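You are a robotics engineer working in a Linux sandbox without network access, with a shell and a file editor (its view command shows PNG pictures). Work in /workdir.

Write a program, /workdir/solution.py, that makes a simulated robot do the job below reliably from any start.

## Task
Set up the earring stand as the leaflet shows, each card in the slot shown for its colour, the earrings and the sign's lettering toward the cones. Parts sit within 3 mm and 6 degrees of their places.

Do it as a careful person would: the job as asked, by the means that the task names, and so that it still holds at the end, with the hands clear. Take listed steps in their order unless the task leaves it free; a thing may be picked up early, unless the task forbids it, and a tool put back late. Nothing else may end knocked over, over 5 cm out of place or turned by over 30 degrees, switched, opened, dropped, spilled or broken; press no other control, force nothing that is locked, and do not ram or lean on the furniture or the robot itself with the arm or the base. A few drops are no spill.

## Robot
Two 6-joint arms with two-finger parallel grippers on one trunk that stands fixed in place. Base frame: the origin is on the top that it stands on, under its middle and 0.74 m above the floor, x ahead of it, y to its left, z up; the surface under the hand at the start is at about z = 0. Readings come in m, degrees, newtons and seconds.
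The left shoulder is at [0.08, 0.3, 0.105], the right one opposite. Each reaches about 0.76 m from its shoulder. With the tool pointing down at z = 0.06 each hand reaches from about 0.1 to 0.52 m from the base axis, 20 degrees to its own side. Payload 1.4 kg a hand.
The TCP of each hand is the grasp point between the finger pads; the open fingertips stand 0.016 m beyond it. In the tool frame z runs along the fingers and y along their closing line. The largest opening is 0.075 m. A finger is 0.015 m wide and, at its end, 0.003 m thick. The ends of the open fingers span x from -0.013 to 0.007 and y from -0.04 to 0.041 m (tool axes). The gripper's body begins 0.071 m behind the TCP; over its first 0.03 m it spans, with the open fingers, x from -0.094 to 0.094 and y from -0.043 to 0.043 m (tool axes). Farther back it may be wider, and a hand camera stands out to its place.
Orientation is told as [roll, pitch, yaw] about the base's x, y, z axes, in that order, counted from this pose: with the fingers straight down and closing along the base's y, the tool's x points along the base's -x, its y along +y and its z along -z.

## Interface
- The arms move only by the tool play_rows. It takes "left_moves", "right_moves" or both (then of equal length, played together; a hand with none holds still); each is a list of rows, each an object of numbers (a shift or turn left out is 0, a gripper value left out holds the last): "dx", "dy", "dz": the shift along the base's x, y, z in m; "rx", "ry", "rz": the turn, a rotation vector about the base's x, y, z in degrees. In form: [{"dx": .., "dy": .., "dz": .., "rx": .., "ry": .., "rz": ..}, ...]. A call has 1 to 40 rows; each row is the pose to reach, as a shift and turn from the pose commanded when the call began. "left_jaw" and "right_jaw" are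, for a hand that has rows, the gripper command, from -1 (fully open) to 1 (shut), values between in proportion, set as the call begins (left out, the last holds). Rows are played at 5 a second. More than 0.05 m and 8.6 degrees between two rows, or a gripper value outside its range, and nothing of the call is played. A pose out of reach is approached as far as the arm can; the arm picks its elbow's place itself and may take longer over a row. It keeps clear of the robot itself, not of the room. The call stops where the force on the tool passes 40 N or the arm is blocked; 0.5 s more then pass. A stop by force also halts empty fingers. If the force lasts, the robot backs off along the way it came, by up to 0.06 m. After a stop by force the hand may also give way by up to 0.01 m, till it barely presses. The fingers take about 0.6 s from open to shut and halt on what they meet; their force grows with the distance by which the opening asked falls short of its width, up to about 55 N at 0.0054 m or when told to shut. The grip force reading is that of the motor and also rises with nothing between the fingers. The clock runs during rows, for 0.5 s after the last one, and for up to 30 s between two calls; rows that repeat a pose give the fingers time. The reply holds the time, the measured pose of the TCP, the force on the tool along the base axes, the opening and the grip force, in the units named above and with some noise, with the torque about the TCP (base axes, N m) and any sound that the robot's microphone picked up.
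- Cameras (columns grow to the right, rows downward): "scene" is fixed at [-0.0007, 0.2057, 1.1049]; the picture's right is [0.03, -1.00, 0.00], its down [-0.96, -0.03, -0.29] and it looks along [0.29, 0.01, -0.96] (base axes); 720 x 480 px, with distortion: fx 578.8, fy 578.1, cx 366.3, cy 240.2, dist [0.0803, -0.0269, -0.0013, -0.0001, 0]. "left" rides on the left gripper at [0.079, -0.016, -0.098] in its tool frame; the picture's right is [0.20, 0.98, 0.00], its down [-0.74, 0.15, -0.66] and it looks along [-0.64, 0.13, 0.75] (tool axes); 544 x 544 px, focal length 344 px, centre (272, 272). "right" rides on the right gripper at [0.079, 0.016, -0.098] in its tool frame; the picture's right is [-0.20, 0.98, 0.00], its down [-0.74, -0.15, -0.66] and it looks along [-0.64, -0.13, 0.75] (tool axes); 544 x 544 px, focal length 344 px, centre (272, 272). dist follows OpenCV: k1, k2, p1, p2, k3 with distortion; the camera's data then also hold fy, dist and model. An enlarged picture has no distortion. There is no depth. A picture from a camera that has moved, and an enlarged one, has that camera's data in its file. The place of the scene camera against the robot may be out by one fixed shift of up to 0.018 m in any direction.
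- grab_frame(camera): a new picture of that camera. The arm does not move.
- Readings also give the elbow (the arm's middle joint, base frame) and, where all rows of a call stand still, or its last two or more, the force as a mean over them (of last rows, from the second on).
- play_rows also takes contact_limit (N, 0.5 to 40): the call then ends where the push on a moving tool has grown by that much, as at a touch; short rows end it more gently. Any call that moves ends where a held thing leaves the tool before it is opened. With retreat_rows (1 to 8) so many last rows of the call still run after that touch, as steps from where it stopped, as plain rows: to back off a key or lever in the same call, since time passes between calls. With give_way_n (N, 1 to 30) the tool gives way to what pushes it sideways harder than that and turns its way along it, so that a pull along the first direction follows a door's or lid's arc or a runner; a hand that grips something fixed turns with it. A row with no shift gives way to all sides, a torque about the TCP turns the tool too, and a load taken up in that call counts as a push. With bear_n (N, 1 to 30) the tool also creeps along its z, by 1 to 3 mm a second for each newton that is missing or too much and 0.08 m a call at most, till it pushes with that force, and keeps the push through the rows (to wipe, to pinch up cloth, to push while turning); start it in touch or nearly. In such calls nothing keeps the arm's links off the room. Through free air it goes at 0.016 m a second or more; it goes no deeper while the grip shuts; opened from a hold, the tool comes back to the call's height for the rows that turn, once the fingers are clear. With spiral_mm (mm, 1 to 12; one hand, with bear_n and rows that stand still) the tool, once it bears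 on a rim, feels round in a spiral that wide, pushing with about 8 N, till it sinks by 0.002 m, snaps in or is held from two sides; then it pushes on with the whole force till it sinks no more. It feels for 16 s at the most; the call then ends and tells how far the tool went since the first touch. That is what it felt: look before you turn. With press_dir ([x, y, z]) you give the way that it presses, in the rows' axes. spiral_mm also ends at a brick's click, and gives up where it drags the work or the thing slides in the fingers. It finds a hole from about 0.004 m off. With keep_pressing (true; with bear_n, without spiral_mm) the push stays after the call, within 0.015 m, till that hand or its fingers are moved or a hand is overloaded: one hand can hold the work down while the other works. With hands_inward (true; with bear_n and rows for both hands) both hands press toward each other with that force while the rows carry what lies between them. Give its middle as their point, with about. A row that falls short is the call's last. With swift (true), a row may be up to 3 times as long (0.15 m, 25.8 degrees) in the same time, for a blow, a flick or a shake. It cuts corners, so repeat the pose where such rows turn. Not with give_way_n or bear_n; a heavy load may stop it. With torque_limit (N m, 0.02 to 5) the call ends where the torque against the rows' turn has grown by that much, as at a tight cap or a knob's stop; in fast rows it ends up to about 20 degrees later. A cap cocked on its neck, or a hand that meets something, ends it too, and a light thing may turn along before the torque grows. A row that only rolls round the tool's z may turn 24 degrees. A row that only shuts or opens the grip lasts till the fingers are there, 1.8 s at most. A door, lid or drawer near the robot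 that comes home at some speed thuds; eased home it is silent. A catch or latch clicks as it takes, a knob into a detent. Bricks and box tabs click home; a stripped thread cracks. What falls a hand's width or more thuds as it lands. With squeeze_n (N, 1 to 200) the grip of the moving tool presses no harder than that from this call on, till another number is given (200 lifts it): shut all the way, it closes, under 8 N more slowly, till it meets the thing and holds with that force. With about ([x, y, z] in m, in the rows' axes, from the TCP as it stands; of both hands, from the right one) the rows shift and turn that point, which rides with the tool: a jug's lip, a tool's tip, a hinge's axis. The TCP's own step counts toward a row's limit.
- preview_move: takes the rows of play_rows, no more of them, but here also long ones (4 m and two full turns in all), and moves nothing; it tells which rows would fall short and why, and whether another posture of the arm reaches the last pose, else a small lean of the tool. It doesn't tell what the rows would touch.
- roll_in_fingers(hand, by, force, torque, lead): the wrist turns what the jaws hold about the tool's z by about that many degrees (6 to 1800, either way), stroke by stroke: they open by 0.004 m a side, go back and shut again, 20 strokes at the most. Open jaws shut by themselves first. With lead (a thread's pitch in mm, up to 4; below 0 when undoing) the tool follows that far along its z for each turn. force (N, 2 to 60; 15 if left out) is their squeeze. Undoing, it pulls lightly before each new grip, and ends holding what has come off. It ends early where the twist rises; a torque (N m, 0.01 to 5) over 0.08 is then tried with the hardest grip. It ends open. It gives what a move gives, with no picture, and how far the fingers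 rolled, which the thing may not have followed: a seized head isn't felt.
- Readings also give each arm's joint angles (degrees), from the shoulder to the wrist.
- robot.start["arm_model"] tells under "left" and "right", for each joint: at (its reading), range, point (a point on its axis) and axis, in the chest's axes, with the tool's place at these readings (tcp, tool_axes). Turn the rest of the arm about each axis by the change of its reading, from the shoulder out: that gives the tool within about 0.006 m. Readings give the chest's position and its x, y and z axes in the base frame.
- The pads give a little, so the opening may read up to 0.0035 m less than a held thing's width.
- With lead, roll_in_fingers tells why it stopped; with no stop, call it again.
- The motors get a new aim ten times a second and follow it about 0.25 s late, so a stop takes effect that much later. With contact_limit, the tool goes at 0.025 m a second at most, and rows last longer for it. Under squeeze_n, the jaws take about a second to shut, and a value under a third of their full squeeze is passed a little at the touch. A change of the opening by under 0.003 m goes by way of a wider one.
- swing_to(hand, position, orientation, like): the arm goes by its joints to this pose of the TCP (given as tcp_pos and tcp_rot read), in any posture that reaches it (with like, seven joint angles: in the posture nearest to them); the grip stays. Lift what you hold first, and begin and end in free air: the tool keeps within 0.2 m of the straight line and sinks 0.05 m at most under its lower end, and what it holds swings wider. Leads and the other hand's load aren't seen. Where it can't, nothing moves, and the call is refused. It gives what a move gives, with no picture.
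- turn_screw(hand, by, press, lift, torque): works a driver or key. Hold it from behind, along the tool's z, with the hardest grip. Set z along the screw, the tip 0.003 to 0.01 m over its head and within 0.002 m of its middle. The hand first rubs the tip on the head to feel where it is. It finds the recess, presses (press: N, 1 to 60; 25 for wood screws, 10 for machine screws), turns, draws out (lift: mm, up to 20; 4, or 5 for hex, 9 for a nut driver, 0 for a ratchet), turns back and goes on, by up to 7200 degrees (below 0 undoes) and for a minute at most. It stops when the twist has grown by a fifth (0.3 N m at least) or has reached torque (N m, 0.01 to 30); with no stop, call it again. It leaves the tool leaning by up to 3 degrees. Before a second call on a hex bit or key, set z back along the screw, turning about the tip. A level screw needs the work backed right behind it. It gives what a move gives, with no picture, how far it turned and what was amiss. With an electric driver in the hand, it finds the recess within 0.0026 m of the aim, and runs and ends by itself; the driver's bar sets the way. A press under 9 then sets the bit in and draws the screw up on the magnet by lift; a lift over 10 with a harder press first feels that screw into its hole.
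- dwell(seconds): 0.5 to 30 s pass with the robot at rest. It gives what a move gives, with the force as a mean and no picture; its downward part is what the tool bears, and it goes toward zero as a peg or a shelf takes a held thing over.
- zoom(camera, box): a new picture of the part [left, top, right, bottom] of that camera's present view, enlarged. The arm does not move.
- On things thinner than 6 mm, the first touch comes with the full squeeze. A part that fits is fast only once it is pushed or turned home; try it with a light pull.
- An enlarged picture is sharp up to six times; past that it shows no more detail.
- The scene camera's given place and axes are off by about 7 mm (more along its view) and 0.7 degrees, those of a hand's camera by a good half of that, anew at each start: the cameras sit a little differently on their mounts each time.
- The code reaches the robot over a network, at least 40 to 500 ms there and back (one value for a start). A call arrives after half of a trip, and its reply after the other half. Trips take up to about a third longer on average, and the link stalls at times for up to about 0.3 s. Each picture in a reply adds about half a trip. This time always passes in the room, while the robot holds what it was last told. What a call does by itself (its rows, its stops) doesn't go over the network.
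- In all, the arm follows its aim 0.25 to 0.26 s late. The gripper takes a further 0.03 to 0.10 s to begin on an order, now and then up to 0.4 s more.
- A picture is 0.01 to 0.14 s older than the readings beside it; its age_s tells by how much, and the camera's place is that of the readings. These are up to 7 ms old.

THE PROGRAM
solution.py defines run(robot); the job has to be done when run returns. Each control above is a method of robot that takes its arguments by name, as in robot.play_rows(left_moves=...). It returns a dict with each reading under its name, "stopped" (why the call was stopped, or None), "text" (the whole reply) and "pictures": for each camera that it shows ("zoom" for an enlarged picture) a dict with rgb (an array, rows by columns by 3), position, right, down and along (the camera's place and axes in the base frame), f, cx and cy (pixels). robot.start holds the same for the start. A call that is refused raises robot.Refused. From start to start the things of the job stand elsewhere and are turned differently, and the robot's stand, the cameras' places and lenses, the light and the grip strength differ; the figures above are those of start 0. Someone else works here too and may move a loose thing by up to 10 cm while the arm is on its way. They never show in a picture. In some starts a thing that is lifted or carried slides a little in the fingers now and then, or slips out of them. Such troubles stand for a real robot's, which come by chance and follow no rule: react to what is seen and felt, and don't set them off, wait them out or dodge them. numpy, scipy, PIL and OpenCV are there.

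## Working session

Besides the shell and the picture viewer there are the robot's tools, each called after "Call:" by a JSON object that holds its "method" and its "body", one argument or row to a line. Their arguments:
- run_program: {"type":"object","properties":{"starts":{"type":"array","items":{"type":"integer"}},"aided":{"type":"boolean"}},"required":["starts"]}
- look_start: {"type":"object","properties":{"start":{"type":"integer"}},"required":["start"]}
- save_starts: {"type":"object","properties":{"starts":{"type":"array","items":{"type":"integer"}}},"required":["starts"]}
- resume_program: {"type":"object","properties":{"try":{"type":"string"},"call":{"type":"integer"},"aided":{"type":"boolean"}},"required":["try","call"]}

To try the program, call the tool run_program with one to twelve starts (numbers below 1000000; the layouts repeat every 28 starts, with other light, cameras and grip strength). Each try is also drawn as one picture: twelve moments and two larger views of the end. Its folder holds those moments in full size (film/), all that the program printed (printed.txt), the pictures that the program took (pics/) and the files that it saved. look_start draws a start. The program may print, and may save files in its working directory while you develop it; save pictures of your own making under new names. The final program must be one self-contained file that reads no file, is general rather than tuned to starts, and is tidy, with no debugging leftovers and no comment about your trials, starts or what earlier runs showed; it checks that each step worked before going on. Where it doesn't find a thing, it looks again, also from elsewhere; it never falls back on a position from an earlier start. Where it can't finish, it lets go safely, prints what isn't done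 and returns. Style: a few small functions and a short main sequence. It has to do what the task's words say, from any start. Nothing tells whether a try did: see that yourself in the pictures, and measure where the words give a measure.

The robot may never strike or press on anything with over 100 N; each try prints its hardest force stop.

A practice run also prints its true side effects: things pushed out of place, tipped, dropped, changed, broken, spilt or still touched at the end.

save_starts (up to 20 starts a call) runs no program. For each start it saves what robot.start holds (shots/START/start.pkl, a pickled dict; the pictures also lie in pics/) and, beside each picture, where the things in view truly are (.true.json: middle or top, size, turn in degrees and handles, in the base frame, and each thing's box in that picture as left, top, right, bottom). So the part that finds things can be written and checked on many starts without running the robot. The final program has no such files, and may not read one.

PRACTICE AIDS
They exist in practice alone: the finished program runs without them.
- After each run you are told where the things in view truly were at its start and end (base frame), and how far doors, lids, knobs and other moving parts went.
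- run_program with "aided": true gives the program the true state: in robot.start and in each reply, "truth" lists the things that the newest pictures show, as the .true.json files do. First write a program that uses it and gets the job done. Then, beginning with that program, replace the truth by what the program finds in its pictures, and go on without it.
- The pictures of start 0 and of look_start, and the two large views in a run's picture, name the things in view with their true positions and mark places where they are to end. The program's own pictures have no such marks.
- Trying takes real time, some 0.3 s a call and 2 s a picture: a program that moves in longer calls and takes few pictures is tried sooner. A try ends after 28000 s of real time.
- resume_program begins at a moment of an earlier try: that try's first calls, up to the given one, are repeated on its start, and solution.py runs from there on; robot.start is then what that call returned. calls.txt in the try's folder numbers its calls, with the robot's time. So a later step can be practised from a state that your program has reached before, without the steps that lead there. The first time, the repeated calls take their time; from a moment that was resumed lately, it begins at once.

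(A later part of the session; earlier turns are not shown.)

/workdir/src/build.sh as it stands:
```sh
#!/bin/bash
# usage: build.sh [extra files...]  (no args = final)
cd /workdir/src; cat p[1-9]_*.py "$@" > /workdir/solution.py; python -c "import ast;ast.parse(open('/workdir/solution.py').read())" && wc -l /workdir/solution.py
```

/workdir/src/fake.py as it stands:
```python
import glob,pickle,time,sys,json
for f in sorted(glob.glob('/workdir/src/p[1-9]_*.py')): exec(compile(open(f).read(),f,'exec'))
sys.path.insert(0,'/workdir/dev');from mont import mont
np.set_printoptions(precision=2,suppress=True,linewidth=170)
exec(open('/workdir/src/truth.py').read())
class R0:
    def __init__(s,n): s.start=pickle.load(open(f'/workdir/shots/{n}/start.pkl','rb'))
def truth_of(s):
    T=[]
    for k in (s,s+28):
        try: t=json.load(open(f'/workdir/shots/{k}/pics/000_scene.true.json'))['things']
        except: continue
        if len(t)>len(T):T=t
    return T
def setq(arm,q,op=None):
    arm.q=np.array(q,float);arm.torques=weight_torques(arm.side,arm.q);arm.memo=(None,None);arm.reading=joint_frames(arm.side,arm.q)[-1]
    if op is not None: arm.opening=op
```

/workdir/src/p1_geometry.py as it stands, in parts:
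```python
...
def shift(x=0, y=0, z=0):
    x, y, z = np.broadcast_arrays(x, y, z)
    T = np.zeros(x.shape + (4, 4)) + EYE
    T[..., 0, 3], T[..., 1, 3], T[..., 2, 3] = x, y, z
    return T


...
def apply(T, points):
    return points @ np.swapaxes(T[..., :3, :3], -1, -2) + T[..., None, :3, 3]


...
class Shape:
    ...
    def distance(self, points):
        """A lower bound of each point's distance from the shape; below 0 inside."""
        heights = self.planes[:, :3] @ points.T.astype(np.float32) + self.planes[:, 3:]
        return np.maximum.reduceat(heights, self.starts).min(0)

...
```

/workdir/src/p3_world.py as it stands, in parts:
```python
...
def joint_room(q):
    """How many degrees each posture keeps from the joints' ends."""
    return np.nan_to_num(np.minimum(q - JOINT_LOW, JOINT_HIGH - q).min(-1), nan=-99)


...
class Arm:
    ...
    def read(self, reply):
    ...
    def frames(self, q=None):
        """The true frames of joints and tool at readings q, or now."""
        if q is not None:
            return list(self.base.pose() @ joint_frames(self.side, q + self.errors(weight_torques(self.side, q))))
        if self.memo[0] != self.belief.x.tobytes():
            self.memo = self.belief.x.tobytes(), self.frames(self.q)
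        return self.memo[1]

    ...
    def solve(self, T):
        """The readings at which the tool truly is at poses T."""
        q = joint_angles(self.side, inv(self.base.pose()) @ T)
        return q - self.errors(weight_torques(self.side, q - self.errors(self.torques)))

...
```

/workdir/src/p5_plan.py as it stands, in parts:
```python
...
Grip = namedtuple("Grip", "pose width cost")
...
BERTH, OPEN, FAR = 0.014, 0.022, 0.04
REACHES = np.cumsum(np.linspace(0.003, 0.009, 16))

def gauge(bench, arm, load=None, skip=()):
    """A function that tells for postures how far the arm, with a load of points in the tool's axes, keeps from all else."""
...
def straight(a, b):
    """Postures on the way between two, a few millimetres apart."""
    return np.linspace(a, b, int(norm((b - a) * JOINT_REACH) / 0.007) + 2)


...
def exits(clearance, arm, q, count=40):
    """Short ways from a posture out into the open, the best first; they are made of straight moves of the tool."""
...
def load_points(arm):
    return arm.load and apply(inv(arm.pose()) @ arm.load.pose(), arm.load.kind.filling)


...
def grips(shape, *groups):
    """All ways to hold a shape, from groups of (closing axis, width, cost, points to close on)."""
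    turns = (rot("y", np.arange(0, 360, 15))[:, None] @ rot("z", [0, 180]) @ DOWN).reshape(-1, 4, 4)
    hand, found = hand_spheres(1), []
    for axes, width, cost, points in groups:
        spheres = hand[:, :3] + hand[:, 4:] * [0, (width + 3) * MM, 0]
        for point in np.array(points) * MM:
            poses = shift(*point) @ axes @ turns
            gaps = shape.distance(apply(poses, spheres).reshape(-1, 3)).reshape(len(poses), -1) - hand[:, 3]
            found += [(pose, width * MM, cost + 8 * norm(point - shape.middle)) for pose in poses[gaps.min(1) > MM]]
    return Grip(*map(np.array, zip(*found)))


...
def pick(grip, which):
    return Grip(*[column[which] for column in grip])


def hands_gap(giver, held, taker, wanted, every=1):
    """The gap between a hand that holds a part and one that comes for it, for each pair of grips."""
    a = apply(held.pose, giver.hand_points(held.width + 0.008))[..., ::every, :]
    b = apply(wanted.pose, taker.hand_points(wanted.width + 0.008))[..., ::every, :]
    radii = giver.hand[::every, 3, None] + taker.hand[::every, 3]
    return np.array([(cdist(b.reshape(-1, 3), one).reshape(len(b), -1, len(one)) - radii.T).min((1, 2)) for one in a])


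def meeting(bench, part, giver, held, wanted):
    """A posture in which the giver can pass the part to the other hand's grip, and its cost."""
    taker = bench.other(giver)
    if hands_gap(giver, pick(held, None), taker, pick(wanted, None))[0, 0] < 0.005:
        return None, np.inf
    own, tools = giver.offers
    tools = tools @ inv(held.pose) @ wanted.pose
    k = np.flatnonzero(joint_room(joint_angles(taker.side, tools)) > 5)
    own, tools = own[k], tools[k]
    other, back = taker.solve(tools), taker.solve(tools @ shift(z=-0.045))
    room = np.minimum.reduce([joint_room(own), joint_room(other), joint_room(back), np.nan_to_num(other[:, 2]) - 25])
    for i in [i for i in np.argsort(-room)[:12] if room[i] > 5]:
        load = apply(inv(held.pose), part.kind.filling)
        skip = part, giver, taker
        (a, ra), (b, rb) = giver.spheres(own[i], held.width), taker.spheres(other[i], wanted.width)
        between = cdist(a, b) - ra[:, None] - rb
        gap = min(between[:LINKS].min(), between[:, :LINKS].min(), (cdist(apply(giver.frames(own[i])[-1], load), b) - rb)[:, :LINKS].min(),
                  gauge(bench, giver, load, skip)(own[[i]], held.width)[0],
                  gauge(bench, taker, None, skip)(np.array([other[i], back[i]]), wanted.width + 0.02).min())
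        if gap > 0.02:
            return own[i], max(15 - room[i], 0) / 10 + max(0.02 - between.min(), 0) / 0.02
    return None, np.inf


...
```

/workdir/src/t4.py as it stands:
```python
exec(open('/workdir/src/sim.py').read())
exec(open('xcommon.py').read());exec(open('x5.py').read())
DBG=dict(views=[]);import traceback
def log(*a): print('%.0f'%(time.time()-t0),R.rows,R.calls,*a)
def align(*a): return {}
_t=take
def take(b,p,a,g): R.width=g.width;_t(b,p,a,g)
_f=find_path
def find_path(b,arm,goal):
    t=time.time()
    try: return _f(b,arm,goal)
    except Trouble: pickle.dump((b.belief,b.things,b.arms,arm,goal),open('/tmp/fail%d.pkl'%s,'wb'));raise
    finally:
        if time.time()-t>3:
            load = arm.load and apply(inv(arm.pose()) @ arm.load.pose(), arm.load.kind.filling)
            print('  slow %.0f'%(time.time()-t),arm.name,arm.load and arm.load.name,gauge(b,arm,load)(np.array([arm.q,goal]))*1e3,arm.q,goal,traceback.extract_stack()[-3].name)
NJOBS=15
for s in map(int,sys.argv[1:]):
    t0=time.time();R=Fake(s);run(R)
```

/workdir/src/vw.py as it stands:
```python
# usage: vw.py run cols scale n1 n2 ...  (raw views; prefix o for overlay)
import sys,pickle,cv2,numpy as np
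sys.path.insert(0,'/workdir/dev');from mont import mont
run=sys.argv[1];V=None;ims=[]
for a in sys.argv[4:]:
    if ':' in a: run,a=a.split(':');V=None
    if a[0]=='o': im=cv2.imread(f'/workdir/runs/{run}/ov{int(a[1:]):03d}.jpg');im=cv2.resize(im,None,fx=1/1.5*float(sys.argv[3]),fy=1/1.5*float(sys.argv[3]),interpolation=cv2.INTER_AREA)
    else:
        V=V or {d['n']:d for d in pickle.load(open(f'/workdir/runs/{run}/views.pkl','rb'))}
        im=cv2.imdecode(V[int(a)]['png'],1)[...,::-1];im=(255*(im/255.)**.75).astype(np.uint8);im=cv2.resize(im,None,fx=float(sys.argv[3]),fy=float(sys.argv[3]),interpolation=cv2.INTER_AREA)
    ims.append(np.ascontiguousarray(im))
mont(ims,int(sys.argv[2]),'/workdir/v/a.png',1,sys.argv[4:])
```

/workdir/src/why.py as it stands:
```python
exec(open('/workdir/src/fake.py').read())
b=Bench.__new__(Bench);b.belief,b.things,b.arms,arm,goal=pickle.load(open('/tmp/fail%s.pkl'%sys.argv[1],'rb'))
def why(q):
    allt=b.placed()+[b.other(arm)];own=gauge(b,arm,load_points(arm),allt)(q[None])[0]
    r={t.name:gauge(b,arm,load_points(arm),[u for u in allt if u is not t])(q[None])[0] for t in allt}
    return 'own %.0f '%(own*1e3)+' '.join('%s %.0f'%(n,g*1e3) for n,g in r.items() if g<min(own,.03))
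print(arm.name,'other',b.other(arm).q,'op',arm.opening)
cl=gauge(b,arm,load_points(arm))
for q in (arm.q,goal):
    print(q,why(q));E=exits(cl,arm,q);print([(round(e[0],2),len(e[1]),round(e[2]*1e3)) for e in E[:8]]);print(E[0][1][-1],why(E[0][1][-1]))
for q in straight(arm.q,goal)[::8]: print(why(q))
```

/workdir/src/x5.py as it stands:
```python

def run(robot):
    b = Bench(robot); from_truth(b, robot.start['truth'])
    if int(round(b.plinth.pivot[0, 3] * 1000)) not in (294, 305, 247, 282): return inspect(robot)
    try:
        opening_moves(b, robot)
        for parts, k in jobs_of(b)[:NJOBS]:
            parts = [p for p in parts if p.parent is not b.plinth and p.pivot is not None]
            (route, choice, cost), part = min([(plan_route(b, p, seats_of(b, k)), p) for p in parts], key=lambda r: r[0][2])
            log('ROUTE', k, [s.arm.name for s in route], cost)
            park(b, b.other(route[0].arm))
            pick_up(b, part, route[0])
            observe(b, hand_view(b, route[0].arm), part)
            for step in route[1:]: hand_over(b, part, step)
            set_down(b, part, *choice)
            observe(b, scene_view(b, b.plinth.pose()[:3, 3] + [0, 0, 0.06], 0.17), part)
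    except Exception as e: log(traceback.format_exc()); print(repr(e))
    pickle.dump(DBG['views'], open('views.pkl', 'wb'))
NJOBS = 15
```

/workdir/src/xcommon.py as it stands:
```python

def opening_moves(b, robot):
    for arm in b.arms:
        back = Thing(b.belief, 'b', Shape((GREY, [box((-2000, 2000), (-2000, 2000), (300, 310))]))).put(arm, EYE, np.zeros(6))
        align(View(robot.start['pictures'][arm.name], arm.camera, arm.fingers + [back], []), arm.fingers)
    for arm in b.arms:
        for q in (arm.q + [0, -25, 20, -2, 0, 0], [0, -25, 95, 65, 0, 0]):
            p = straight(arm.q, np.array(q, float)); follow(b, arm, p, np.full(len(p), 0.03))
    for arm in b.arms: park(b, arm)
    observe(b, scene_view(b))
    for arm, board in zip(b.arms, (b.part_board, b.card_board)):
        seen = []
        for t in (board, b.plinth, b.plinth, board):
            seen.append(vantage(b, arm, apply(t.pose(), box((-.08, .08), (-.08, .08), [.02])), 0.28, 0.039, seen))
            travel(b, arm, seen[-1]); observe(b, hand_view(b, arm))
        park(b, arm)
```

```bash
cd /workdir/src; export OMP_NUM_THREADS=1; cat > /tmp/w2.py <<'E'
import sys
exec(open('/workdir/src/why.py').read().split("print(arm.name")[0])
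cl=gauge(b,arm,load_points(arm))
q=arm.q if sys.argv[1]=='2' else goal
T=arm.frames(q)[-1];print(T)
for d in (-T[:3,2],[0,0,1],T[:3,0],-T[:3,0]):
    L=arm.solve(shift(*(np.outer(d,REACHES)))@T);print(cl(np.nan_to_num(L))*1e3,joint_room(L))
E=exits(cl,arm,q)
print([(round(e[0],2),len(e[1]),round(e[2]*1e3)) for e in E])
if sys.argv[1]=='21':
    for e in E[:3]:
        print(cl(straight(arm.q,e.path[-1]))*1e3)
    print(arm.barred)
    t=time.time();print(len(find_path(b,arm,goal)[0]),time.time()-t)
E
python /tmp/w2.py 2; python /tmp/w2.py 21
```

```text
[[ 0.08  0.33  0.94  0.37]
 [-1.   -0.03  0.09  0.12]
 [ 0.06 -0.94  0.33  0.38]
 [ 0.    0.    0.    1.  ]]
[ 11.82   8.44   4.66   0.49  -4.07  -9.02 -14.34 -20.02 -26.01 -32.14 -37.54 -37.38 -31.17 -23.44 -15.05  -6.17] [30.78 30.22 29.55 28.77 27.86 26.78 25.51 24.   22.2  20.05 17.45 14.29 10.42  5.67 -0.19 -7.39]
[ 10.62   7.42   3.86  -0.09  -4.42  -9.1  -14.19 -10.09  -5.5    0.71   1.34   8.29  15.63  23.35  31.44  35.62] [32.04 32.92 33.89 34.96 36.11 37.34 38.58 39.84 40.72 40.72 40.72 40.72 40.72 40.72 40.72 40.72]
[ 12.44  12.44  11.66   8.1   10.4   11.47   6.32   0.86  -4.85 -10.68 -16.35 -21.14 -23.38 -21.27 -19.39 -26.82] [30.63 29.93 29.16 28.31 27.41 26.45 25.44 24.38 23.29 22.17 21.03 19.89 18.74 17.61 16.5  15.43]
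[12.43 10.87  8.97 10.15 12.41 12.41 10.1   9.64 10.73 12.41 12.41  9.2  12.41 12.41 12.42 12.98] [31.88 31.79 31.41 31.   30.56 30.11 29.65 29.19 28.72 28.26 27.81 27.37 26.96 26.57 26.21 25.88]
[(0, 1, 12), (np.float64(0.02), 2, 12), (np.float64(0.03), 2, 13), (np.float64(0.02), 2, 12), (np.float64(0.02), 2, 12), (np.float64(0.02), 2, 12), (np.float64(0.02), 2, 12), (np.float64(0.02), 2, 12), (np.float64(0.02), 2, 12), (np.float64(0.04), 2, 13), (np.float64(0.02), 2, 12), (np.float64(0.02), 2, 12), (np.float64(0.01), 2, 11), (np.float64(0.04), 2, 12), (np.float64(0.02), 2, 12), (np.float64(0.03), 2, 12), (np.float64(0.04), 2, 12), (np.float64(0.05), 3, 13), (np.float64(0.02), 2, 12), (np.float64(0.04), 3, 12), (np.float64(0.04), 3, 12), (np.float64(0.04), 3, 12), (np.float64(0.04), 3, 12), (np.float64(0.04), 3, 12), (np.float64(0.05), 3, 13)]
[[-0.06 -0.27  0.96  0.42]
 [ 0.99 -0.15  0.02 -0.1 ]
 [ 0.14  0.95  0.28  0.39]
 [ 0.    0.    0.    1.  ]]
[  4.86   1.56  -2.09  -6.09 -10.36 -14.81 -19.11 -22.25 -22.06 -18.72 -22.04 -21.6  -16.38  -9.17  -1.06   7.66] [31.35 31.54 31.76 32.02 32.31 32.64 33.02 33.45 33.94 34.49 34.46 33.28 32.06 30.79 29.49 28.14]
[ 8.2   6.8   3.19 -0.81 -5.17 -8.58 -5.41 -2.44 -1.36  3.65  8.37 11.   16.81 24.61 32.78 40.  ] [31.19 31.19 31.19 31.19 31.19 31.19 31.19 31.19 31.19 31.19 31.19 31.19 31.19 31.19 31.19 31.19]
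[  7.47   4.15   0.35  -3.85  -8.44 -13.43 -18.82 -24.6  -30.68 -31.31 -24.89 -32.07 -32.52 -36.03 -36.43 -33.08] [31.42 31.68 31.97 32.3  32.65 33.03 33.45 33.89 34.37 34.87 35.4  35.96 36.55 37.17 37.82 38.49]
[ 8.33  8.6   8.68  9.2   9.9   9.95  7.73  5.89  4.61  4.11  4.55  6.09  8.8  12.68 17.66 23.65] [30.96 30.7  30.4  30.08 29.72 29.34 28.92 28.47 27.99 27.48 26.94 26.37 25.77 25.13 24.47 23.78]
[(np.float64(0.52), 18, 26), (np.float64(0.53), 19, 27), (np.float64(0.53), 19, 27), (np.float64(0.53), 19, 26), (np.float64(0.53), 19, 25), (np.float64(0.53), 19, 26), (np.float64(0.53), 19, 25), (np.float64(0.53), 19, 25), (np.float64(0.53), 19, 26), (np.float64(0.53), 19, 28), (np.float64(0.53), 19, 27), (np.float64(0.53), 19, 25), (np.float64(0.53), 19, 28), (np.float64(0.53), 19, 26), (np.float64(0.53), 19, 26), (np.float64(0.53), 19, 28), (np.float64(0.53), 19, 27), (np.float64(0.53), 19, 25), (np.float64(0.53), 19, 27), (np.float64(0.53), 19, 27), (np.float64(0.53), 19, 27), (np.float64(0.53), 19, 27), (np.float64(0.53), 19, 26), (np.float64(0.53), 19, 27), (np.float64(0.53), 19, 28)]
[40.   40.   40.   40.   40.   40.   40.   40.   40.   40.   40.   40.   40.   40.   40.   40.   40.   40.   40.   40.   40.   40.   40.   40.   40.   40.   40.   40.
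 40.   40.   40.   40.   40.   40.   40.   40.   40.   40.   40.   40.   40.   40.   40.   40.   40.   40.   40.   40.   40.   40.   40.   40.   40.   40.   40.   40.
 40.   40.   40.   40.   40.   40.   40.   40.   40.   40.   40.   40.   40.   40.   40.   37.31 32.7  28.16 23.69 19.28 14.96 10.71 10.44 12.6  14.83 17.14 19.51 21.96
 24.47 26.2 ]
[40.   40.   40.   40.   40.   40.   40.   40.   40.   40.   40.   40.   40.   40.   40.   40.   40.   40.   40.   40.   40.   40.   40.   40.   40.   40.   40.   40.
 40.   40.   40.   40.   40.   40.   40.   40.   40.   40.   40.   40.   40.   40.   40.   40.   40.   40.   40.   40.   40.   40.   40.   40.   40.   40.   40.   40.
 40.   40.   40.   40.   40.   40.   40.   40.   40.   40.   40.   40.   40.   40.   40.   37.4  32.81 28.28 23.83 19.44 15.13 10.9  11.   13.17 15.41 17.73 20.12 22.57
 25.09 26.57]
[40.   40.   40.   40.   40.   40.   40.   40.   40.   40.   40.   40.   40.   40.   40.   40.   40.   40.   40.   40.   40.   40.   40.   40.   40.   40.   40.   40.
 40.   40.   40.   40.   40.   40.   40.   40.   40.   40.   40.   40.   40.   40.   40.   40.   40.   40.   40.   40.   40.   40.   40.   40.   40.   40.   40.   40.
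 40.   40.   40.   40.   40.   40.   40.   40.   40.   40.   40.   40.   40.   40.   38.63 33.97 29.38 24.86 20.41 16.03 11.74 11.35 13.53 15.79 18.13 20.53 23.01 25.55
 26.94]
[]
98 1.492757797241211
```

```bash
cd /workdir/src; python - <<'E'
s=open('p5_plan.py').read()
s=s.replace('''    if hands_gap(giver, pick(held, None), taker, pick(wanted, None))[0, 0] < 0.005:
        return None, np.inf
''','''    leaving, coming = [Grip(grip.pose @ BACKING, np.full(len(BACKING), grip.width + 0.008), 0) for grip in (held, wanted)]
    gaps = hands_gap(giver, leaving, taker, coming)
    if min(gaps[0].min(), gaps[:, 0].min()) < 0.005:
        return None, np.inf
''')
s=s.replace('''        spheres = hand[:, :3] + hand[:, 4:] * [0, (width + 3) * MM, 0]
''','''        spheres = apply(BACKING, hand[:, :3] + hand[:, 4:] * [0, (width + 3) * MM, 0])
''').replace('''            gaps = shape.distance(apply(poses, spheres).reshape(-1, 3)).reshape(len(poses), -1) - hand[:, 3]
            found += [(pose, width * MM, cost + 8 * norm(point - shape.middle)) for pose in poses[gaps.min(1) > MM]]
''','''            for stage in spheres:
                gaps = shape.distance(apply(poses, stage).reshape(-1, 3)).reshape(-1, len(hand)) - hand[:, 3]
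                poses = poses[gaps.min(1) > MM]
            found += [(pose, width * MM, cost + 8 * norm(point - shape.middle)) for pose in poses]
''')
s=s.replace("REACHES = ","BACKING = shift(z=[0, -0.015, -0.035, -0.06])\nREACHES = ")
open('p5_plan.py','w').write(s)
E
export OMP_NUM_THREADS=1; (timeout 550 python t4.py 21 3 5 > /tmp/a.txt 2>&1 &) ; timeout 550 python t4.py 2 4 6 > /tmp/b.txt 2>&1; sleep 15; cat /tmp/a.txt /tmp/b.txt | grep -v '^ *[~^]\|File'
```

```text
6 269 17 ROUTE side ['right', 'left'] 7.063133830748051
11 471 38 ROUTE side ['left', 'right', 'left'] 13.62931090302136
17 759 65 ROUTE lower ['left'] 2.5556936078512456
18 875 78 ROUTE upper ['left'] 2.557216744943836
20 972 89 ROUTE yellow ['right'] 5.095666167826472
22 1092 101 ROUTE blue ['right'] 1.0140091969406175
23 1176 112 ROUTE orange ['left'] 2.5938979724454585
25 1306 124 ROUTE black ['right'] 4.788423291027894
27 1421 136 ROUTE red ['right'] 1.1331393218271788
28 1501 147 ROUTE white ['right'] 1.0988723793242219
29 1581 158 ROUTE green ['right'] 1.864628829406885
30 1653 169 ROUTE pink ['right'] 2.1977939875008605
31 1732 180 ROUTE sign ['left'] 6.627065128738794
33 1874 194 ROUTE cone ['right'] 2.7505971656286503
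35 1978 207 ROUTE cone ['right'] 3.0666790053806974
Traceback (most recent call last):
NameError: name 'inspect' is not defined. Did you mean: 'insert'? Or did you forget to import 'inspect'?
5 248 16 ROUTE side ['left'] 3.1096003787135187
7 366 28 ROUTE side ['left', 'right', 'left'] 13.917172132654244
14 687 57 ROUTE lower ['left'] 2.9770775549852635
17 771 68 ROUTE upper ['left'] 2.555454712434986
20 862 79 ROUTE yellow ['right', 'left', 'right'] 16.833668181918384
27 1122 107 ROUTE blue ['right', 'left', 'right'] 17.372598158571577
34 1372 134 ROUTE orange ['right', 'left', 'right', 'left'] 20.14543935643342
42 1718 170 ROUTE black ['right', 'left', 'right', 'left'] 22.09882228002921
51 2074 207 ROUTE red ['right'] 3.600648975363428
53 2175 219 ROUTE white ['right', 'left', 'right'] 16.541476557003886
60 2416 246 ROUTE green ['left', 'right', 'left'] 19.246158569421883
68 2724 275 ROUTE pink ['left', 'right', 'left'] 17.653120204631932
76 3015 302 ROUTE sign ['left', 'right', 'left'] 15.408560594052826
85 3275 330 ROUTE cone ['right'] 3.685904313679761
87 3375 342 Traceback (most recent call last):
TypeError: 'NoneType' object is not iterable

TypeError("'NoneType' object is not iterable")
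Traceback (most recent call last):
NameError: name 'inspect' is not defined. Did you mean: 'insert'? Or did you forget to import 'inspect'?
```

```bash
cd /workdir/src; ./build.sh overlay.py truth.py debug.py xcommon.py x6.py x5.py
```

```text
1395 /workdir/solution.py
```

Call:
{"method": "run_program", "body": {
  "starts": [9,0,21,2,1],
  "aided": true
}}

```text
start 9: the program ran to its end; ended at 107 s after 31 calls; force stops 0; side effects: none; picture: runs/013_start9/film.png
truly, at the start (base frame, m): slate plinth middle [0.294, 0.043, 0.018], turned -92.0 degrees; stepped side middle [0.447, 0.43, 0.112], turned 0.0 degrees; slotted rail middle [0.309, 0.355, 0.022], turned -90.0 degrees; ring cone middle [0.155, -0.084, 0.027], turned 11.0 degrees; stepped side middle [0.447, 0.286, 0.112], turned 0.0 degrees; slotted rail middle [0.192, 0.347, 0.019], turned 79.0 degrees; ring cone middle [0.461, -0.146, 0.036], turned 123.0 degrees; red display card middle [0.408, -0.288, 0.044], turned -90.0 degrees; white display card middle [0.328, -0.344, 0.044], turned -90.0 degrees; green display card middle [0.408, -0.176, 0.044], turned -90.0 degrees; pink display card middle [0.328, -0.232, 0.044], turned -90.0 degrees; yellow display card middle [0.328, -0.288, 0.044], turned -90.0 degrees; blue display card middle [0.408, -0.344, 0.044], turned -90.0 degrees; orange display card middle [0.328, -0.176, 0.044], turned -90.0 degrees; black display card middle [0.408, -0.232, 0.044], turned -90.0 degrees; earring sign middle [0.377, 0.355, 0.033], turned -90.0 degrees
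truly, at the end (base frame, m): slate plinth middle [0.294, 0.043, 0.018], turned -92.0 degrees; stepped side middle [0.447, 0.43, 0.112], turned 0.0 degrees; slotted rail middle [0.309, 0.355, 0.022], turned -90.0 degrees; ring cone middle [0.155, -0.084, 0.027], turned 11.0 degrees; stepped side middle [0.447, 0.286, 0.112], turned 0.0 degrees; slotted rail middle [0.192, 0.347, 0.019], turned 79.0 degrees; ring cone middle [0.461, -0.146, 0.036], turned 123.0 degrees; red display card middle [0.408, -0.288, 0.044], turned -90.0 degrees; white display card middle [0.328, -0.344, 0.044], turned -90.0 degrees; green display card middle [0.408, -0.176, 0.044], turned -90.0 degrees; pink display card middle [0.328, -0.232, 0.044], turned -90.0 degrees; yellow display card middle [0.328, -0.288, 0.044], turned -90.0 degrees; blue display card middle [0.408, -0.344, 0.044], turned -90.0 degrees; orange display card middle [0.328, -0.176, 0.044], turned -90.0 degrees; black display card middle [0.408, -0.232, 0.044], turned -90.0 degrees; earring sign middle [0.377, 0.355, 0.033], turned -90.0 degrees
Trouble("the side isn't where it was")

start 0: the program ran to its end; ended at 185 s after 75 calls; force stops 0; side effects: none; picture: runs/013_start0/film.png
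truly, at the start (base frame, m): slate plinth middle [0.305, 0.239, 0.018], turned -94.0 degrees; stepped side middle [0.454, 0.626, 0.112], turned 0.0 degrees; slotted rail middle [0.116, 0.53, 0.013], turned -80.0 degrees; ring cone middle [0.363, -0.127, 0.036], turned -8.0 degrees; stepped side middle [0.455, 0.482, 0.112], turned 0.0 degrees; slotted rail middle [0.308, 0.551, 0.022], turned 110.0 degrees; ring cone middle [0.409, -0.238, 0.027], turned -119.0 degrees; red display card middle [0.408, -0.088, 0.044], turned -90.0 degrees; white display card middle [0.328, -0.144, 0.044], turned -90.0 degrees; green display card middle [0.408, 0.024, 0.044], turned -90.0 degrees; pink display card middle [0.328, -0.032, 0.044], turned -90.0 degrees; yellow display card middle [0.328, -0.088, 0.044], turned -90.0 degrees; blue display card middle [0.408, -0.144, 0.044], turned -90.0 degrees; orange display card middle [0.328, 0.024, 0.044], turned -90.0 degrees; black display card middle [0.408, -0.032, 0.044], turned -90.0 degrees; earring sign middle [0.385, 0.551, 0.033], turned -90.0 degrees
truly, at the end (base frame, m): slate plinth middle [0.305, 0.239, 0.018], turned -94.0 degrees; stepped side middle [0.319, 0.118, 0.107], turned -95.0 degrees; slotted rail middle [0.116, 0.53, 0.013], turned -80.0 degrees; ring cone middle [0.363, -0.127, 0.036], turned -8.0 degrees; stepped side middle [0.338, 0.357, 0.107], turned -94.0 degrees; slotted rail middle [0.308, 0.551, 0.022], turned 110.0 degrees; ring cone middle [0.409, -0.238, 0.027], turned -119.0 degrees; red display card middle [0.408, -0.088, 0.044], turned -90.0 degrees; white display card middle [0.328, -0.144, 0.044], turned -90.0 degrees; green display card middle [0.408, 0.024, 0.044], turned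 -90.0 degrees; pink display card middle [0.328, -0.032, 0.044], turned -90.0 degrees; yellow display card middle [0.328, -0.088, 0.044], turned -90.0 degrees; blue display card middle [0.408, -0.144, 0.044], turned -90.0 degrees; orange display card middle [0.328, 0.024, 0.044], turned -90.0 degrees; black display card middle [0.408, -0.032, 0.044], turned -90.0 degrees; earring sign middle [0.385, 0.551, 0.033], turned -90.0 degrees
Trouble("the rail isn't where it was")

start 21: the program ran to its end; ended at 176 s after 61 calls; force stops 0; side effects: none; picture: runs/013_start21/film.png
truly, at the start (base frame, m): slate plinth middle [0.247, 0.05, 0.018], turned 21.0 degrees; stepped side middle [0.447, 0.43, 0.112], turned 0.0 degrees; slotted rail middle [0.309, 0.355, 0.022], turned -90.0 degrees; ring cone middle [0.29, -0.205, 0.036], turned 134.0 degrees; stepped side middle [0.447, 0.286, 0.112], turned 0.0 degrees; slotted rail middle [0.211, 0.426, 0.022], turned -75.0 degrees; ring cone middle [0.273, -0.276, 0.036], turned -77.0 degrees; red display card middle [0.408, -0.288, 0.044], turned -90.0 degrees; white display card middle [0.328, -0.344, 0.044], turned -90.0 degrees; green display card middle [0.408, -0.176, 0.044], turned -90.0 degrees; pink display card middle [0.328, -0.232, 0.044], turned -90.0 degrees; yellow display card middle [0.328, -0.288, 0.044], turned -90.0 degrees; blue display card middle [0.408, -0.344, 0.044], turned -90.0 degrees; orange display card middle [0.328, -0.176, 0.044], turned -90.0 degrees; black display card middle [0.408, -0.232, 0.044], turned -90.0 degrees; earring sign middle [0.377, 0.355, 0.033], turned -90.0 degrees
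truly, at the end (base frame, m): slate plinth middle [0.247, 0.05, 0.018], turned 21.0 degrees; stepped side middle [0.447, 0.43, 0.112], turned 0.0 degrees; slotted rail middle [0.309, 0.355, 0.022], turned -90.0 degrees; ring cone middle [0.29, -0.205, 0.036], turned 134.0 degrees; stepped side middle [0.127, 0.028, 0.107], turned 21.0 degrees; slotted rail middle [0.211, 0.426, 0.022], turned -75.0 degrees; ring cone middle [0.273, -0.276, 0.036], turned -77.0 degrees; red display card middle [0.408, -0.288, 0.044], turned -90.0 degrees; white display card middle [0.328, -0.344, 0.044], turned -90.0 degrees; green display card middle [0.408, -0.176, 0.044], turned -90.0 degrees; pink display card middle [0.328, -0.232, 0.044], turned -90.0 degrees; yellow display card middle [0.328, -0.288, 0.044], turned -90.0 degrees; blue display card middle [0.408, -0.344, 0.044], turned -90.0 degrees; orange display card middle [0.328, -0.176, 0.044], turned -90.0 degrees; black display card middle [0.408, -0.232, 0.044], turned -90.0 degrees; earring sign middle [0.377, 0.355, 0.033], turned -90.0 degrees
Trouble("the side isn't where it was")

start 2: the program ran to its end; ended at 156 s after 63 calls; force stops 0; side effects: show side0 is still touched; picture: runs/013_start2/film.png
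truly, at the start (base frame, m): slate plinth middle [0.282, 0.216, 0.018], turned 18.0 degrees; stepped side middle [0.452, 0.616, 0.112], turned -4.0 degrees; slotted rail middle [0.284, 0.581, 0.022], turned 84.0 degrees; ring cone middle [0.144, -0.158, 0.01], turned 54.0 degrees; stepped side middle [0.442, 0.472, 0.112], turned -4.0 degrees; slotted rail middle [0.242, 0.556, 0.022], turned -94.0 degrees; ring cone middle [0.134, -0.015, 0.027], turned 54.0 degrees; red display card middle [0.408, -0.088, 0.044], turned -90.0 degrees; white display card middle [0.328, -0.144, 0.044], turned -90.0 degrees; green display card middle [0.408, 0.024, 0.044], turned -90.0 degrees; pink display card middle [0.328, -0.032, 0.044], turned -90.0 degrees; yellow display card middle [0.328, -0.088, 0.044], turned -90.0 degrees; blue display card middle [0.408, -0.144, 0.044], turned -90.0 degrees; orange display card middle [0.328, 0.024, 0.044], turned -90.0 degrees; black display card middle [0.408, -0.032, 0.044], turned -90.0 degrees; earring sign middle [0.377, 0.546, 0.033], turned -94.0 degrees
truly, at the end (base frame, m): slate plinth middle [0.282, 0.216, 0.018], turned 18.0 degrees; stepped side middle [0.401, 0.033, 0.333], turned -63.0 degrees; slotted rail middle [0.284, 0.581, 0.022], turned 84.0 degrees; ring cone middle [0.144, -0.158, 0.01], turned 54.0 degrees; stepped side middle [0.161, 0.202, 0.107], turned 18.0 degrees; slotted rail middle [0.242, 0.556, 0.022], turned -94.0 degrees; ring cone middle [0.134, -0.015, 0.027], turned 54.0 degrees; red display card middle [0.408, -0.088, 0.044], turned -90.0 degrees; white display card middle [0.328, -0.144, 0.044], turned -90.0 degrees; green display card middle [0.408, 0.024, 0.044], turned -90.0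 degrees; pink display card middle [0.328, -0.032, 0.044], turned -90.0 degrees; yellow display card middle [0.328, -0.088, 0.044], turned -90.0 degrees; orange display card middle [0.328, 0.024, 0.044], turned -90.0 degrees; black display card middle [0.408, -0.032, 0.044], turned -90.0 degrees; earring sign middle [0.377, 0.546, 0.033], turned -94.0 degrees; card board middle [0.339, -0.06, 0.012], turned -90.0 degrees
Trouble("the side isn't where it was")

start 1: the program ran to its end; ended at 100 s after 31 calls; force stops 0; side effects: none; picture: runs/013_start1/film.png
truly, at the start (base frame, m): slate plinth middle [0.287, 0.054, 0.018], turned -90.0 degrees; stepped side middle [0.447, 0.43, 0.112], turned 0.0 degrees; slotted rail middle [0.575, 0.404, 0.013], turned 71.0 degrees; ring cone middle [0.285, -0.298, 0.036], turned -60.0 degrees; stepped side middle [0.447, 0.286, 0.112], turned 0.0 degrees; slotted rail middle [0.137, 0.143, 0.013], turned -93.0 degrees; ring cone middle [0.458, -0.034, 0.027], turned -171.0 degrees; red display card middle [0.408, -0.288, 0.044], turned -90.0 degrees; white display card middle [0.328, -0.344, 0.044], turned -90.0 degrees; green display card middle [0.408, -0.176, 0.044], turned -90.0 degrees; pink display card middle [0.328, -0.232, 0.044], turned -90.0 degrees; yellow display card middle [0.328, -0.288, 0.044], turned -90.0 degrees; blue display card middle [0.408, -0.344, 0.044], turned -90.0 degrees; orange display card middle [0.328, -0.176, 0.044], turned -90.0 degrees; black display card middle [0.408, -0.232, 0.044], turned -90.0 degrees; earring sign middle [0.377, 0.355, 0.033], turned -90.0 degrees
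truly, at the end (base frame, m): slate plinth middle [0.287, 0.054, 0.018], turned -90.0 degrees; stepped side middle [0.447, 0.43, 0.112], turned 0.0 degrees; slotted rail middle [0.575, 0.404, 0.013], turned 71.0 degrees; ring cone middle [0.285, -0.298, 0.036], turned -60.0 degrees; stepped side middle [0.447, 0.286, 0.112], turned 0.0 degrees; slotted rail middle [0.137, 0.143, 0.013], turned -93.0 degrees; ring cone middle [0.458, -0.034, 0.027], turned -171.0 degrees; red display card middle [0.408, -0.288, 0.044], turned -90.0 degrees; white display card middle [0.328, -0.344, 0.044], turned -90.0 degrees; green display card middle [0.408, -0.176, 0.044], turned -90.0 degrees; pink display card middle [0.328, -0.232, 0.044], turned -90.0 degrees; yellow display card middle [0.328, -0.288, 0.044], turned -90.0 degrees; blue display card middle [0.408, -0.344, 0.044], turned -90.0 degrees; orange display card middle [0.328, -0.176, 0.044], turned -90.0 degrees; black display card middle [0.408, -0.232, 0.044], turned -90.0 degrees; earring sign middle [0.377, 0.355, 0.033], turned -90.0 degrees
Trouble("the side isn't where it was")
```

```bash
cd /workdir/runs; cut -c1-220 013_start0/log.txt; for s in 9 21 2 1; do echo == $s; grep -v '^ \|^Trace\|^Trou' 013_start$s/log.txt | tail -5 | cut -c1-220; done
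```

```text
[1|11|4]      l 9 follow err [1.5 0.3 0.3] F [0.1, 0.6, 1.4] op 75.0  
[2|14|4]      l 9 follow err [-1.   1.6  2. ] F [1.0, 0.0, -1.0] op 75.0  
[3|16|4]      r 9 follow err [ 0.7  0.  -0.2] F [-0.1, -0.6, 1.2] op 75.0  
[4|18|4]      r 9 follow err [-1.3 -0.9 -1.5] F [0.6, 0.2, 0.0] op 75.0  
[5|22|4]      l 17 follow err [-0.6  0.1 -0.7] F [0.2, -1.5, 1.4] op 75.0  
[6|25|4]      r 15 follow err [-0.8  0.6  0.6] F [0.1, 1.3, 0.8] op 75.0  
[7|30|6]   ov1 scene plin99 part93 card92 leaf99 side78 side77 rail61 rail100 sign66 yell100 blue100 oran100 blac100 red 100 whit56 gree100 pink55 
[8|36|7]      l 18 follow err [-0.4 -0.8 -2.6] F [0.5, 1.3, 0.4] op 75.0  
[9|39|8]   ov2 left plin42 part95 side88 rail84 sign94 
[10|43|8]      l 17 follow err [-0.2 -1.2 -0.1] F [-0.8, -0.9, -1.8] op 75.0  
[11|46|9]   ov3 left plin96 part96 rail97 
[13|55|9]      l 31 follow err [-1.2  1.  -2.5] F [-0.2, 0.0, -1.0] op 75.0  
[14|57|10]   ov4 left plin86 leaf0 card90 yell83 oran87 gree93 pink53 
[15|61|10]      l 16 follow err [-0.3 -0.4  0.4] F [-0.1, -0.3, 0.0] op 75.0  
[16|63|11]   ov5 left plin66 part100 side95 side93 rail79 sign99 
[17|68|11]      l 22 follow err [-0.1  0.4 -0.5] F [0.9, -1.1, 0.0] op 75.0  
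[19|73|12]      r 24 follow err [ 0.2 -0.2 -0.2] F [0.2, 0.5, -0.5] op 75.0  
[20|76|13]   ov6 right plin100 card96 yell50 blue96 oran58 blac58 red 98 whit26 pink89 cone73 
[22|85|14]      r 42 follow err [-1.4  1.   1. ] F [1.4, 0.8, -0.3] op 75.0  
[23|87|15]   ov7 right plin80 part95 card100 side76 side90 rail90 rail99 sign91 
[24|92|15]      r 13 follow err [-0.6  0.8  1.4] F [2.9, 2.6, 1.4] op 75.0  
[25|94|16]   ov8 right plin88 part100 side79 rail90 rail99 
[26|98|16]      r 15 follow err [ 0.8 -0.4 -0.2] F [0.6, 2.2, 0.8] op 75.0  
[27|100|17]   ov9 right plin100 leaf14 card94 cone58 yell98 blue100 blac100 red 100 whit60 gree94 pink60 cone91 
[28|104|17]      r 20 follow err [-0.   0.2 -0.1] F [-0.3, 1.5, 0.0] op 75.0  
[28|104|17] ROUTE side ['left'] 1.4295427932852482
[28|104|17] fric [1.9 2.1 2.3 1.6 1.9 1. ] bias [-0.5  0.4 -0.4 -0.6 -0.   0.5]
[28|104|17] TAKE side left at [ 0. -6. 78.] z [ 0.   0.7 -0.7] x [-0.  -0.7 -0.7]
[29|106|17]      jaws l 32.0 -> 32.2 0.1
[30|111|18]      l 24 follow err [ 1.1  0.1 -0. ] F [0.0, -0.7, 0.0] op 32.2  
[31|114|19]   ov10 left part61 side81 *side65 rail88 rail96 sign70 
[32|118|19]      l 12 follow err [ 0.5 -0.2  0.6] F [1.7, 1.0, 0.5] op 32.2  
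[33|119|19]      l 1 glide err [-0.8  0.1 -0.6] F [-1.1, 0.1, -1.4] op 32.2  
[34|120|19]      l 1 glide err [ 1.4 -0.3  0.3] F [0.9, -0.2, 0.1] op 32.2  
[35|121|19]      l 1 glide err [-1.   0.2 -1.7] F [-1.5, 0.1, -0.5] op 32.2  
[36|124|19]      jaws l 0.0 -> 5.5 32.8
[37|127|19]      l 4 glide err [-1.2  0.5 -0.7] F [1.2, 0.2, -1.2] op 5.5  
[38|129|20]   ov11 left part69 side62 rail96 sign84 *side55 
[38|129|20] INSERT side
[39|138|21]      l 20 follow err [-1.7  0.2 -0.3] F [-1.4, -0.6, -1.2] op 5.5 rel [-0.3 -2.  38.8 -0.4 -0.1  0.6] 
[40|141|21]   ov12 left plin94 leaf4 part96 side83 *side62 rail85 sign92 rel [-0.1 -2.7 37.9 -0.3 -0.1  0.7]
[41|145|21]      l 6 follow err [-1.7  0.4 -1.5] F [1.4, 0.4, 0.1] op 5.5 rel [-0.   0.9 22.6  4.5 -0.2 -0.3] 
[42|147|22]   ov13 left plin98 leaf6 part97 *side64 rail81 sign64 rel [ 0.5  1.  22.6  4.6 -0.2 -0.3]
[43|150|23]   ov14 scene plin97 part91 card73 side86 *side98 rail96 sign98 rel [ 0.5  0.4 22.7  4.3 -0.1 -0.3]
[44|152|23]      l 1 glide err [-1.3 -0.6 -0.7] F [1.2, -0.2, -0.1] op 5.5 rel [ 0.7  1.2 22.3  4.5 -0.1 -0.3] 
[45|153|23]      l 1 glide err [ 0.1  0.5 -0.6] F [0.5, -0.1, -0.2] op 5.5 rel [-0.5  3.  22.6  4.9  0.1  0.3] 
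[46|164|23]      l 24 rub err [ 0.5 -0.9 -0.7] F [-1.1, 0.7, 0.4] op 5.5 rel [ 1.2  0.5  6.5  0.  -0.2 -0.2] 
[47|166|23]      l 5 rub err [ 0.9 -0.2  2.5] F [-2.3, -1.1, 1.7] op 5.5 rel [ 0.1  1.5  1.   0.4  0.  -0. ] 
[48|168|23]      l 5 rub err [ 1.  -0.4  4.8] F [-0.3, -0.2, 3.2] op 5.5 rel [ 0.1  1.6  0.9  0.5  0.1 -0. ] 
[49|170|23]      jaws l 32.0 -> 32.3 0.0
[50|172|23]      l 8 follow err [ 0.7 -0.3  1.2] F [0.7, -0.3, 0.3] op 32.3 rel [ 0.  0.  0. -0. -0. -0.] 
[51|174|24]   ov15 left plin88 leaf4 part94 side91 rail87 sign93 *side75 rel [-0.2  0.3  0.1 -0.1  0.   0. ]
[52|177|24]   ov16 scene plin96 part81 card79 *side100 rail100 oran85 blac84 gree85 pink51 rel [-0.2  0.3  0.1 -0.1 -0.   0. ]
[52|177|24] ROUTE side ['left'] 1.4295427932852482
[52|177|24] fric [1.5 2.2 1.8 3.3 1.5 1.4] bias [-0.8 -0.2 -0.4 -3.6 -1.2 -0.2]
[52|177|24] TAKE side left at [ 0. -6. 78.] z [ 0.   0.7 -0.7] x [-0.  -0.7 -0.7]
[53|179|24]      jaws l 32.0 -> 32.3 0.1
[54|183|25]      l 23 follow err [ 1.8 -1.6  0.4] F [-2.3, -0.9, -1.2] op 32.3  
[55|185|25]   ov17 left part62 *side72 rail99 sign98 
[56|188|26]      l 6 follow err [ 1.8  0.6 -0.3] F [-2.8, -1.7, 0.0] op 32.3  
[57|189|26]      l 1 glide err [0.4 0.2 0. ] F [3.5, 1.8, 0.7] op 32.3  
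[58|193|26]      jaws l 0.0 -> 5.4 34.1
[59|195|26]      l 4 glide err [-0.3 -0.5 -2.6] F [-0.3, -1.0, -1.1] op 5.4  
[60|197|26]   ov18 left part51 sign95 *side60 
[60|197|26] INSERT side
[61|209|27]      l 25 follow err [-1.4  0.4 -0.6] F [0.7, 0.3, 0.3] op 5.4 rel [-8.   8.2 45.1  1.5 -1.4  1.5] 
[62|211|28]   ov19 left plin86 leaf21 card84 *side55 oran88 blac100 gree97 rel [-8.9  8.4 44.8  1.7 -1.3  1.5]
[63|215|28]      l 5 follow err [-1.  -0.9  0. ] F [1.2, -1.5, 0.0] op 5.4 rel [ 1.7  1.8 24.   4.9 -0.3 -0.3] 
[64|217|28]   ov20 left plin82 leaf23 card83 *side52 oran67 blac87 gree100 rel [ 1.   1.9 23.8  4.8 -0.3 -0.1]
[65|221|29]   ov21 scene plin96 part59 card93 *side95 side94 cone90 sign72 yell54 blue80 oran78 blac88 red 79 whit37 gree93 pink48 rel [ 1.   1.9 23.7  4.9 -0.3 -0.1]
[66|224|29]      l 1 glide err [-0.3  0.4 -1.1] F [0.2, -0.4, -0.3] op 5.4 rel [-0.1  2.3 22.2  4.7 -0.  -0.1] 
[67|235|29]      l 24 rub err [-0.2  0.4 -0.9] F [-0.7, 0.6, -1.7] op 5.4 rel [-0.9 -0.4  6.1 -0.2  0.5  0.2] 
[68|239|29]      l 5 rub err [-0.1  0.5  2.3] F [-0.7, 0.3, 2.5] op 5.4 rel [-0.5 -0.2  0.3 -0.   0.   0.1] 
[69|241|29]      jaws l 32.0 -> 32.5 0.1
[70|243|29]      l 7 follow err [ 0.7 -0.5  1.9] F [0.6, 1.0, -1.7] op 32.5 rel [ 0.  0.  0.  0. -0.  0.] 
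[71|245|30]   ov22 left plin100 leaf12 card88 oran86 blac100 red 94 gree100 pink87 *side67 rel [ 0.   0.3  0.1 -0.1  0.  -0.2]
[72|249|31]   ov23 scene plin98 part73 card86 *side89 side95 rail100 rail88 sign90 blac84 gree90 pink67 rel [ 0.   0.2  0.1 -0.1  0.1 -0.2]
[72|250|32] ROUTE lower ['left'] 2.5283132605993535
[72|250|32] fric [1.2 1.9 1.7 2.8 2.4 1.1] bias [-0.5  0.7 -2.2 -1.7  2.6  0.2]
[72|250|32] TAKE rail left at [ 0.  0. 21.] z [ 0.3  0.  -1. ] x [-1.   0.  -0.3]
[73|253|32]      jaws l 48.0 -> 48.5 0.1
[74|259|33]      l 30 follow err [0.8 1.8 1.5] F [-0.8, -0.2, 0.7] op 48.5  
[75|261|34]   ov24 left part79 rail100 *rail42 sign62 
[75|261|34] Traceback (most recent call last):
  File "solution.py", line 1388, in run
    pick_up(b, part, route[0])
    ~~~~~~~^^^^^^^^^^^^^^^^^^^
  File "solution.py", line 1170, in pick_up
    take(bench, part, step.arm, step.grip)
    ~~~~^^^^^^^^^^^^^^^^^^^^^^^^^^^^^^^^^^
  File "solution.py", line 1302, in g
    r = f(*a, **k)
  File "solution.py", line 1143, in take
    raise Trouble(f"the {part.name} isn't where it was")
<run_path>.Trouble: the rail isn't where it was

== 9
[30|123|19]      l 45 follow err [-0.3  1.2 -0.2] F [1.2, -1.1, 0.7] op 32.5  
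[31|125|20]   ov10 left plin77 leaf0 part80 *side55 rail95 rail49 sign75 
[31|125|20] Traceback (most recent call last):
<run_path>.Trouble: the side isn't where it was

== 21
[60|239|31]      l 21 follow err [0.8 0.8 2.1] F [-3.1, 0.3, -1.3] op 32.8  
[61|242|32]   ov18 left part71 *side36 rail97 sign98 
[61|242|32] Traceback (most recent call last):
<run_path>.Trouble: the side isn't where it was

== 2
[62|222|27]      r 19 follow err [-0.1 -0.2 -1.5] F [-0.1, -0.4, -0.1] op 32.0  
[63|224|28]   ov19 right leaf76 *side47 
[63|224|28] Traceback (most recent call last):
<run_path>.Trouble: the side isn't where it was

== 1
[30|120|21]      l 36 follow err [-0.7  0.7 -1. ] F [-3.1, 0.9, -0.6] op 32.2  
[31|123|22]   ov10 left plin96 leaf12 part77 side64 *side44 rail97 sign93 
[31|123|22] Traceback (most recent call last):
<run_path>.Trouble: the side isn't where it was
```

```bash
cd /workdir/src; python vw.py 013_start0 2 1.3 o24 013_start21:o18 013_start2:o19 013_start1:o10
```

```text
(no output)
```

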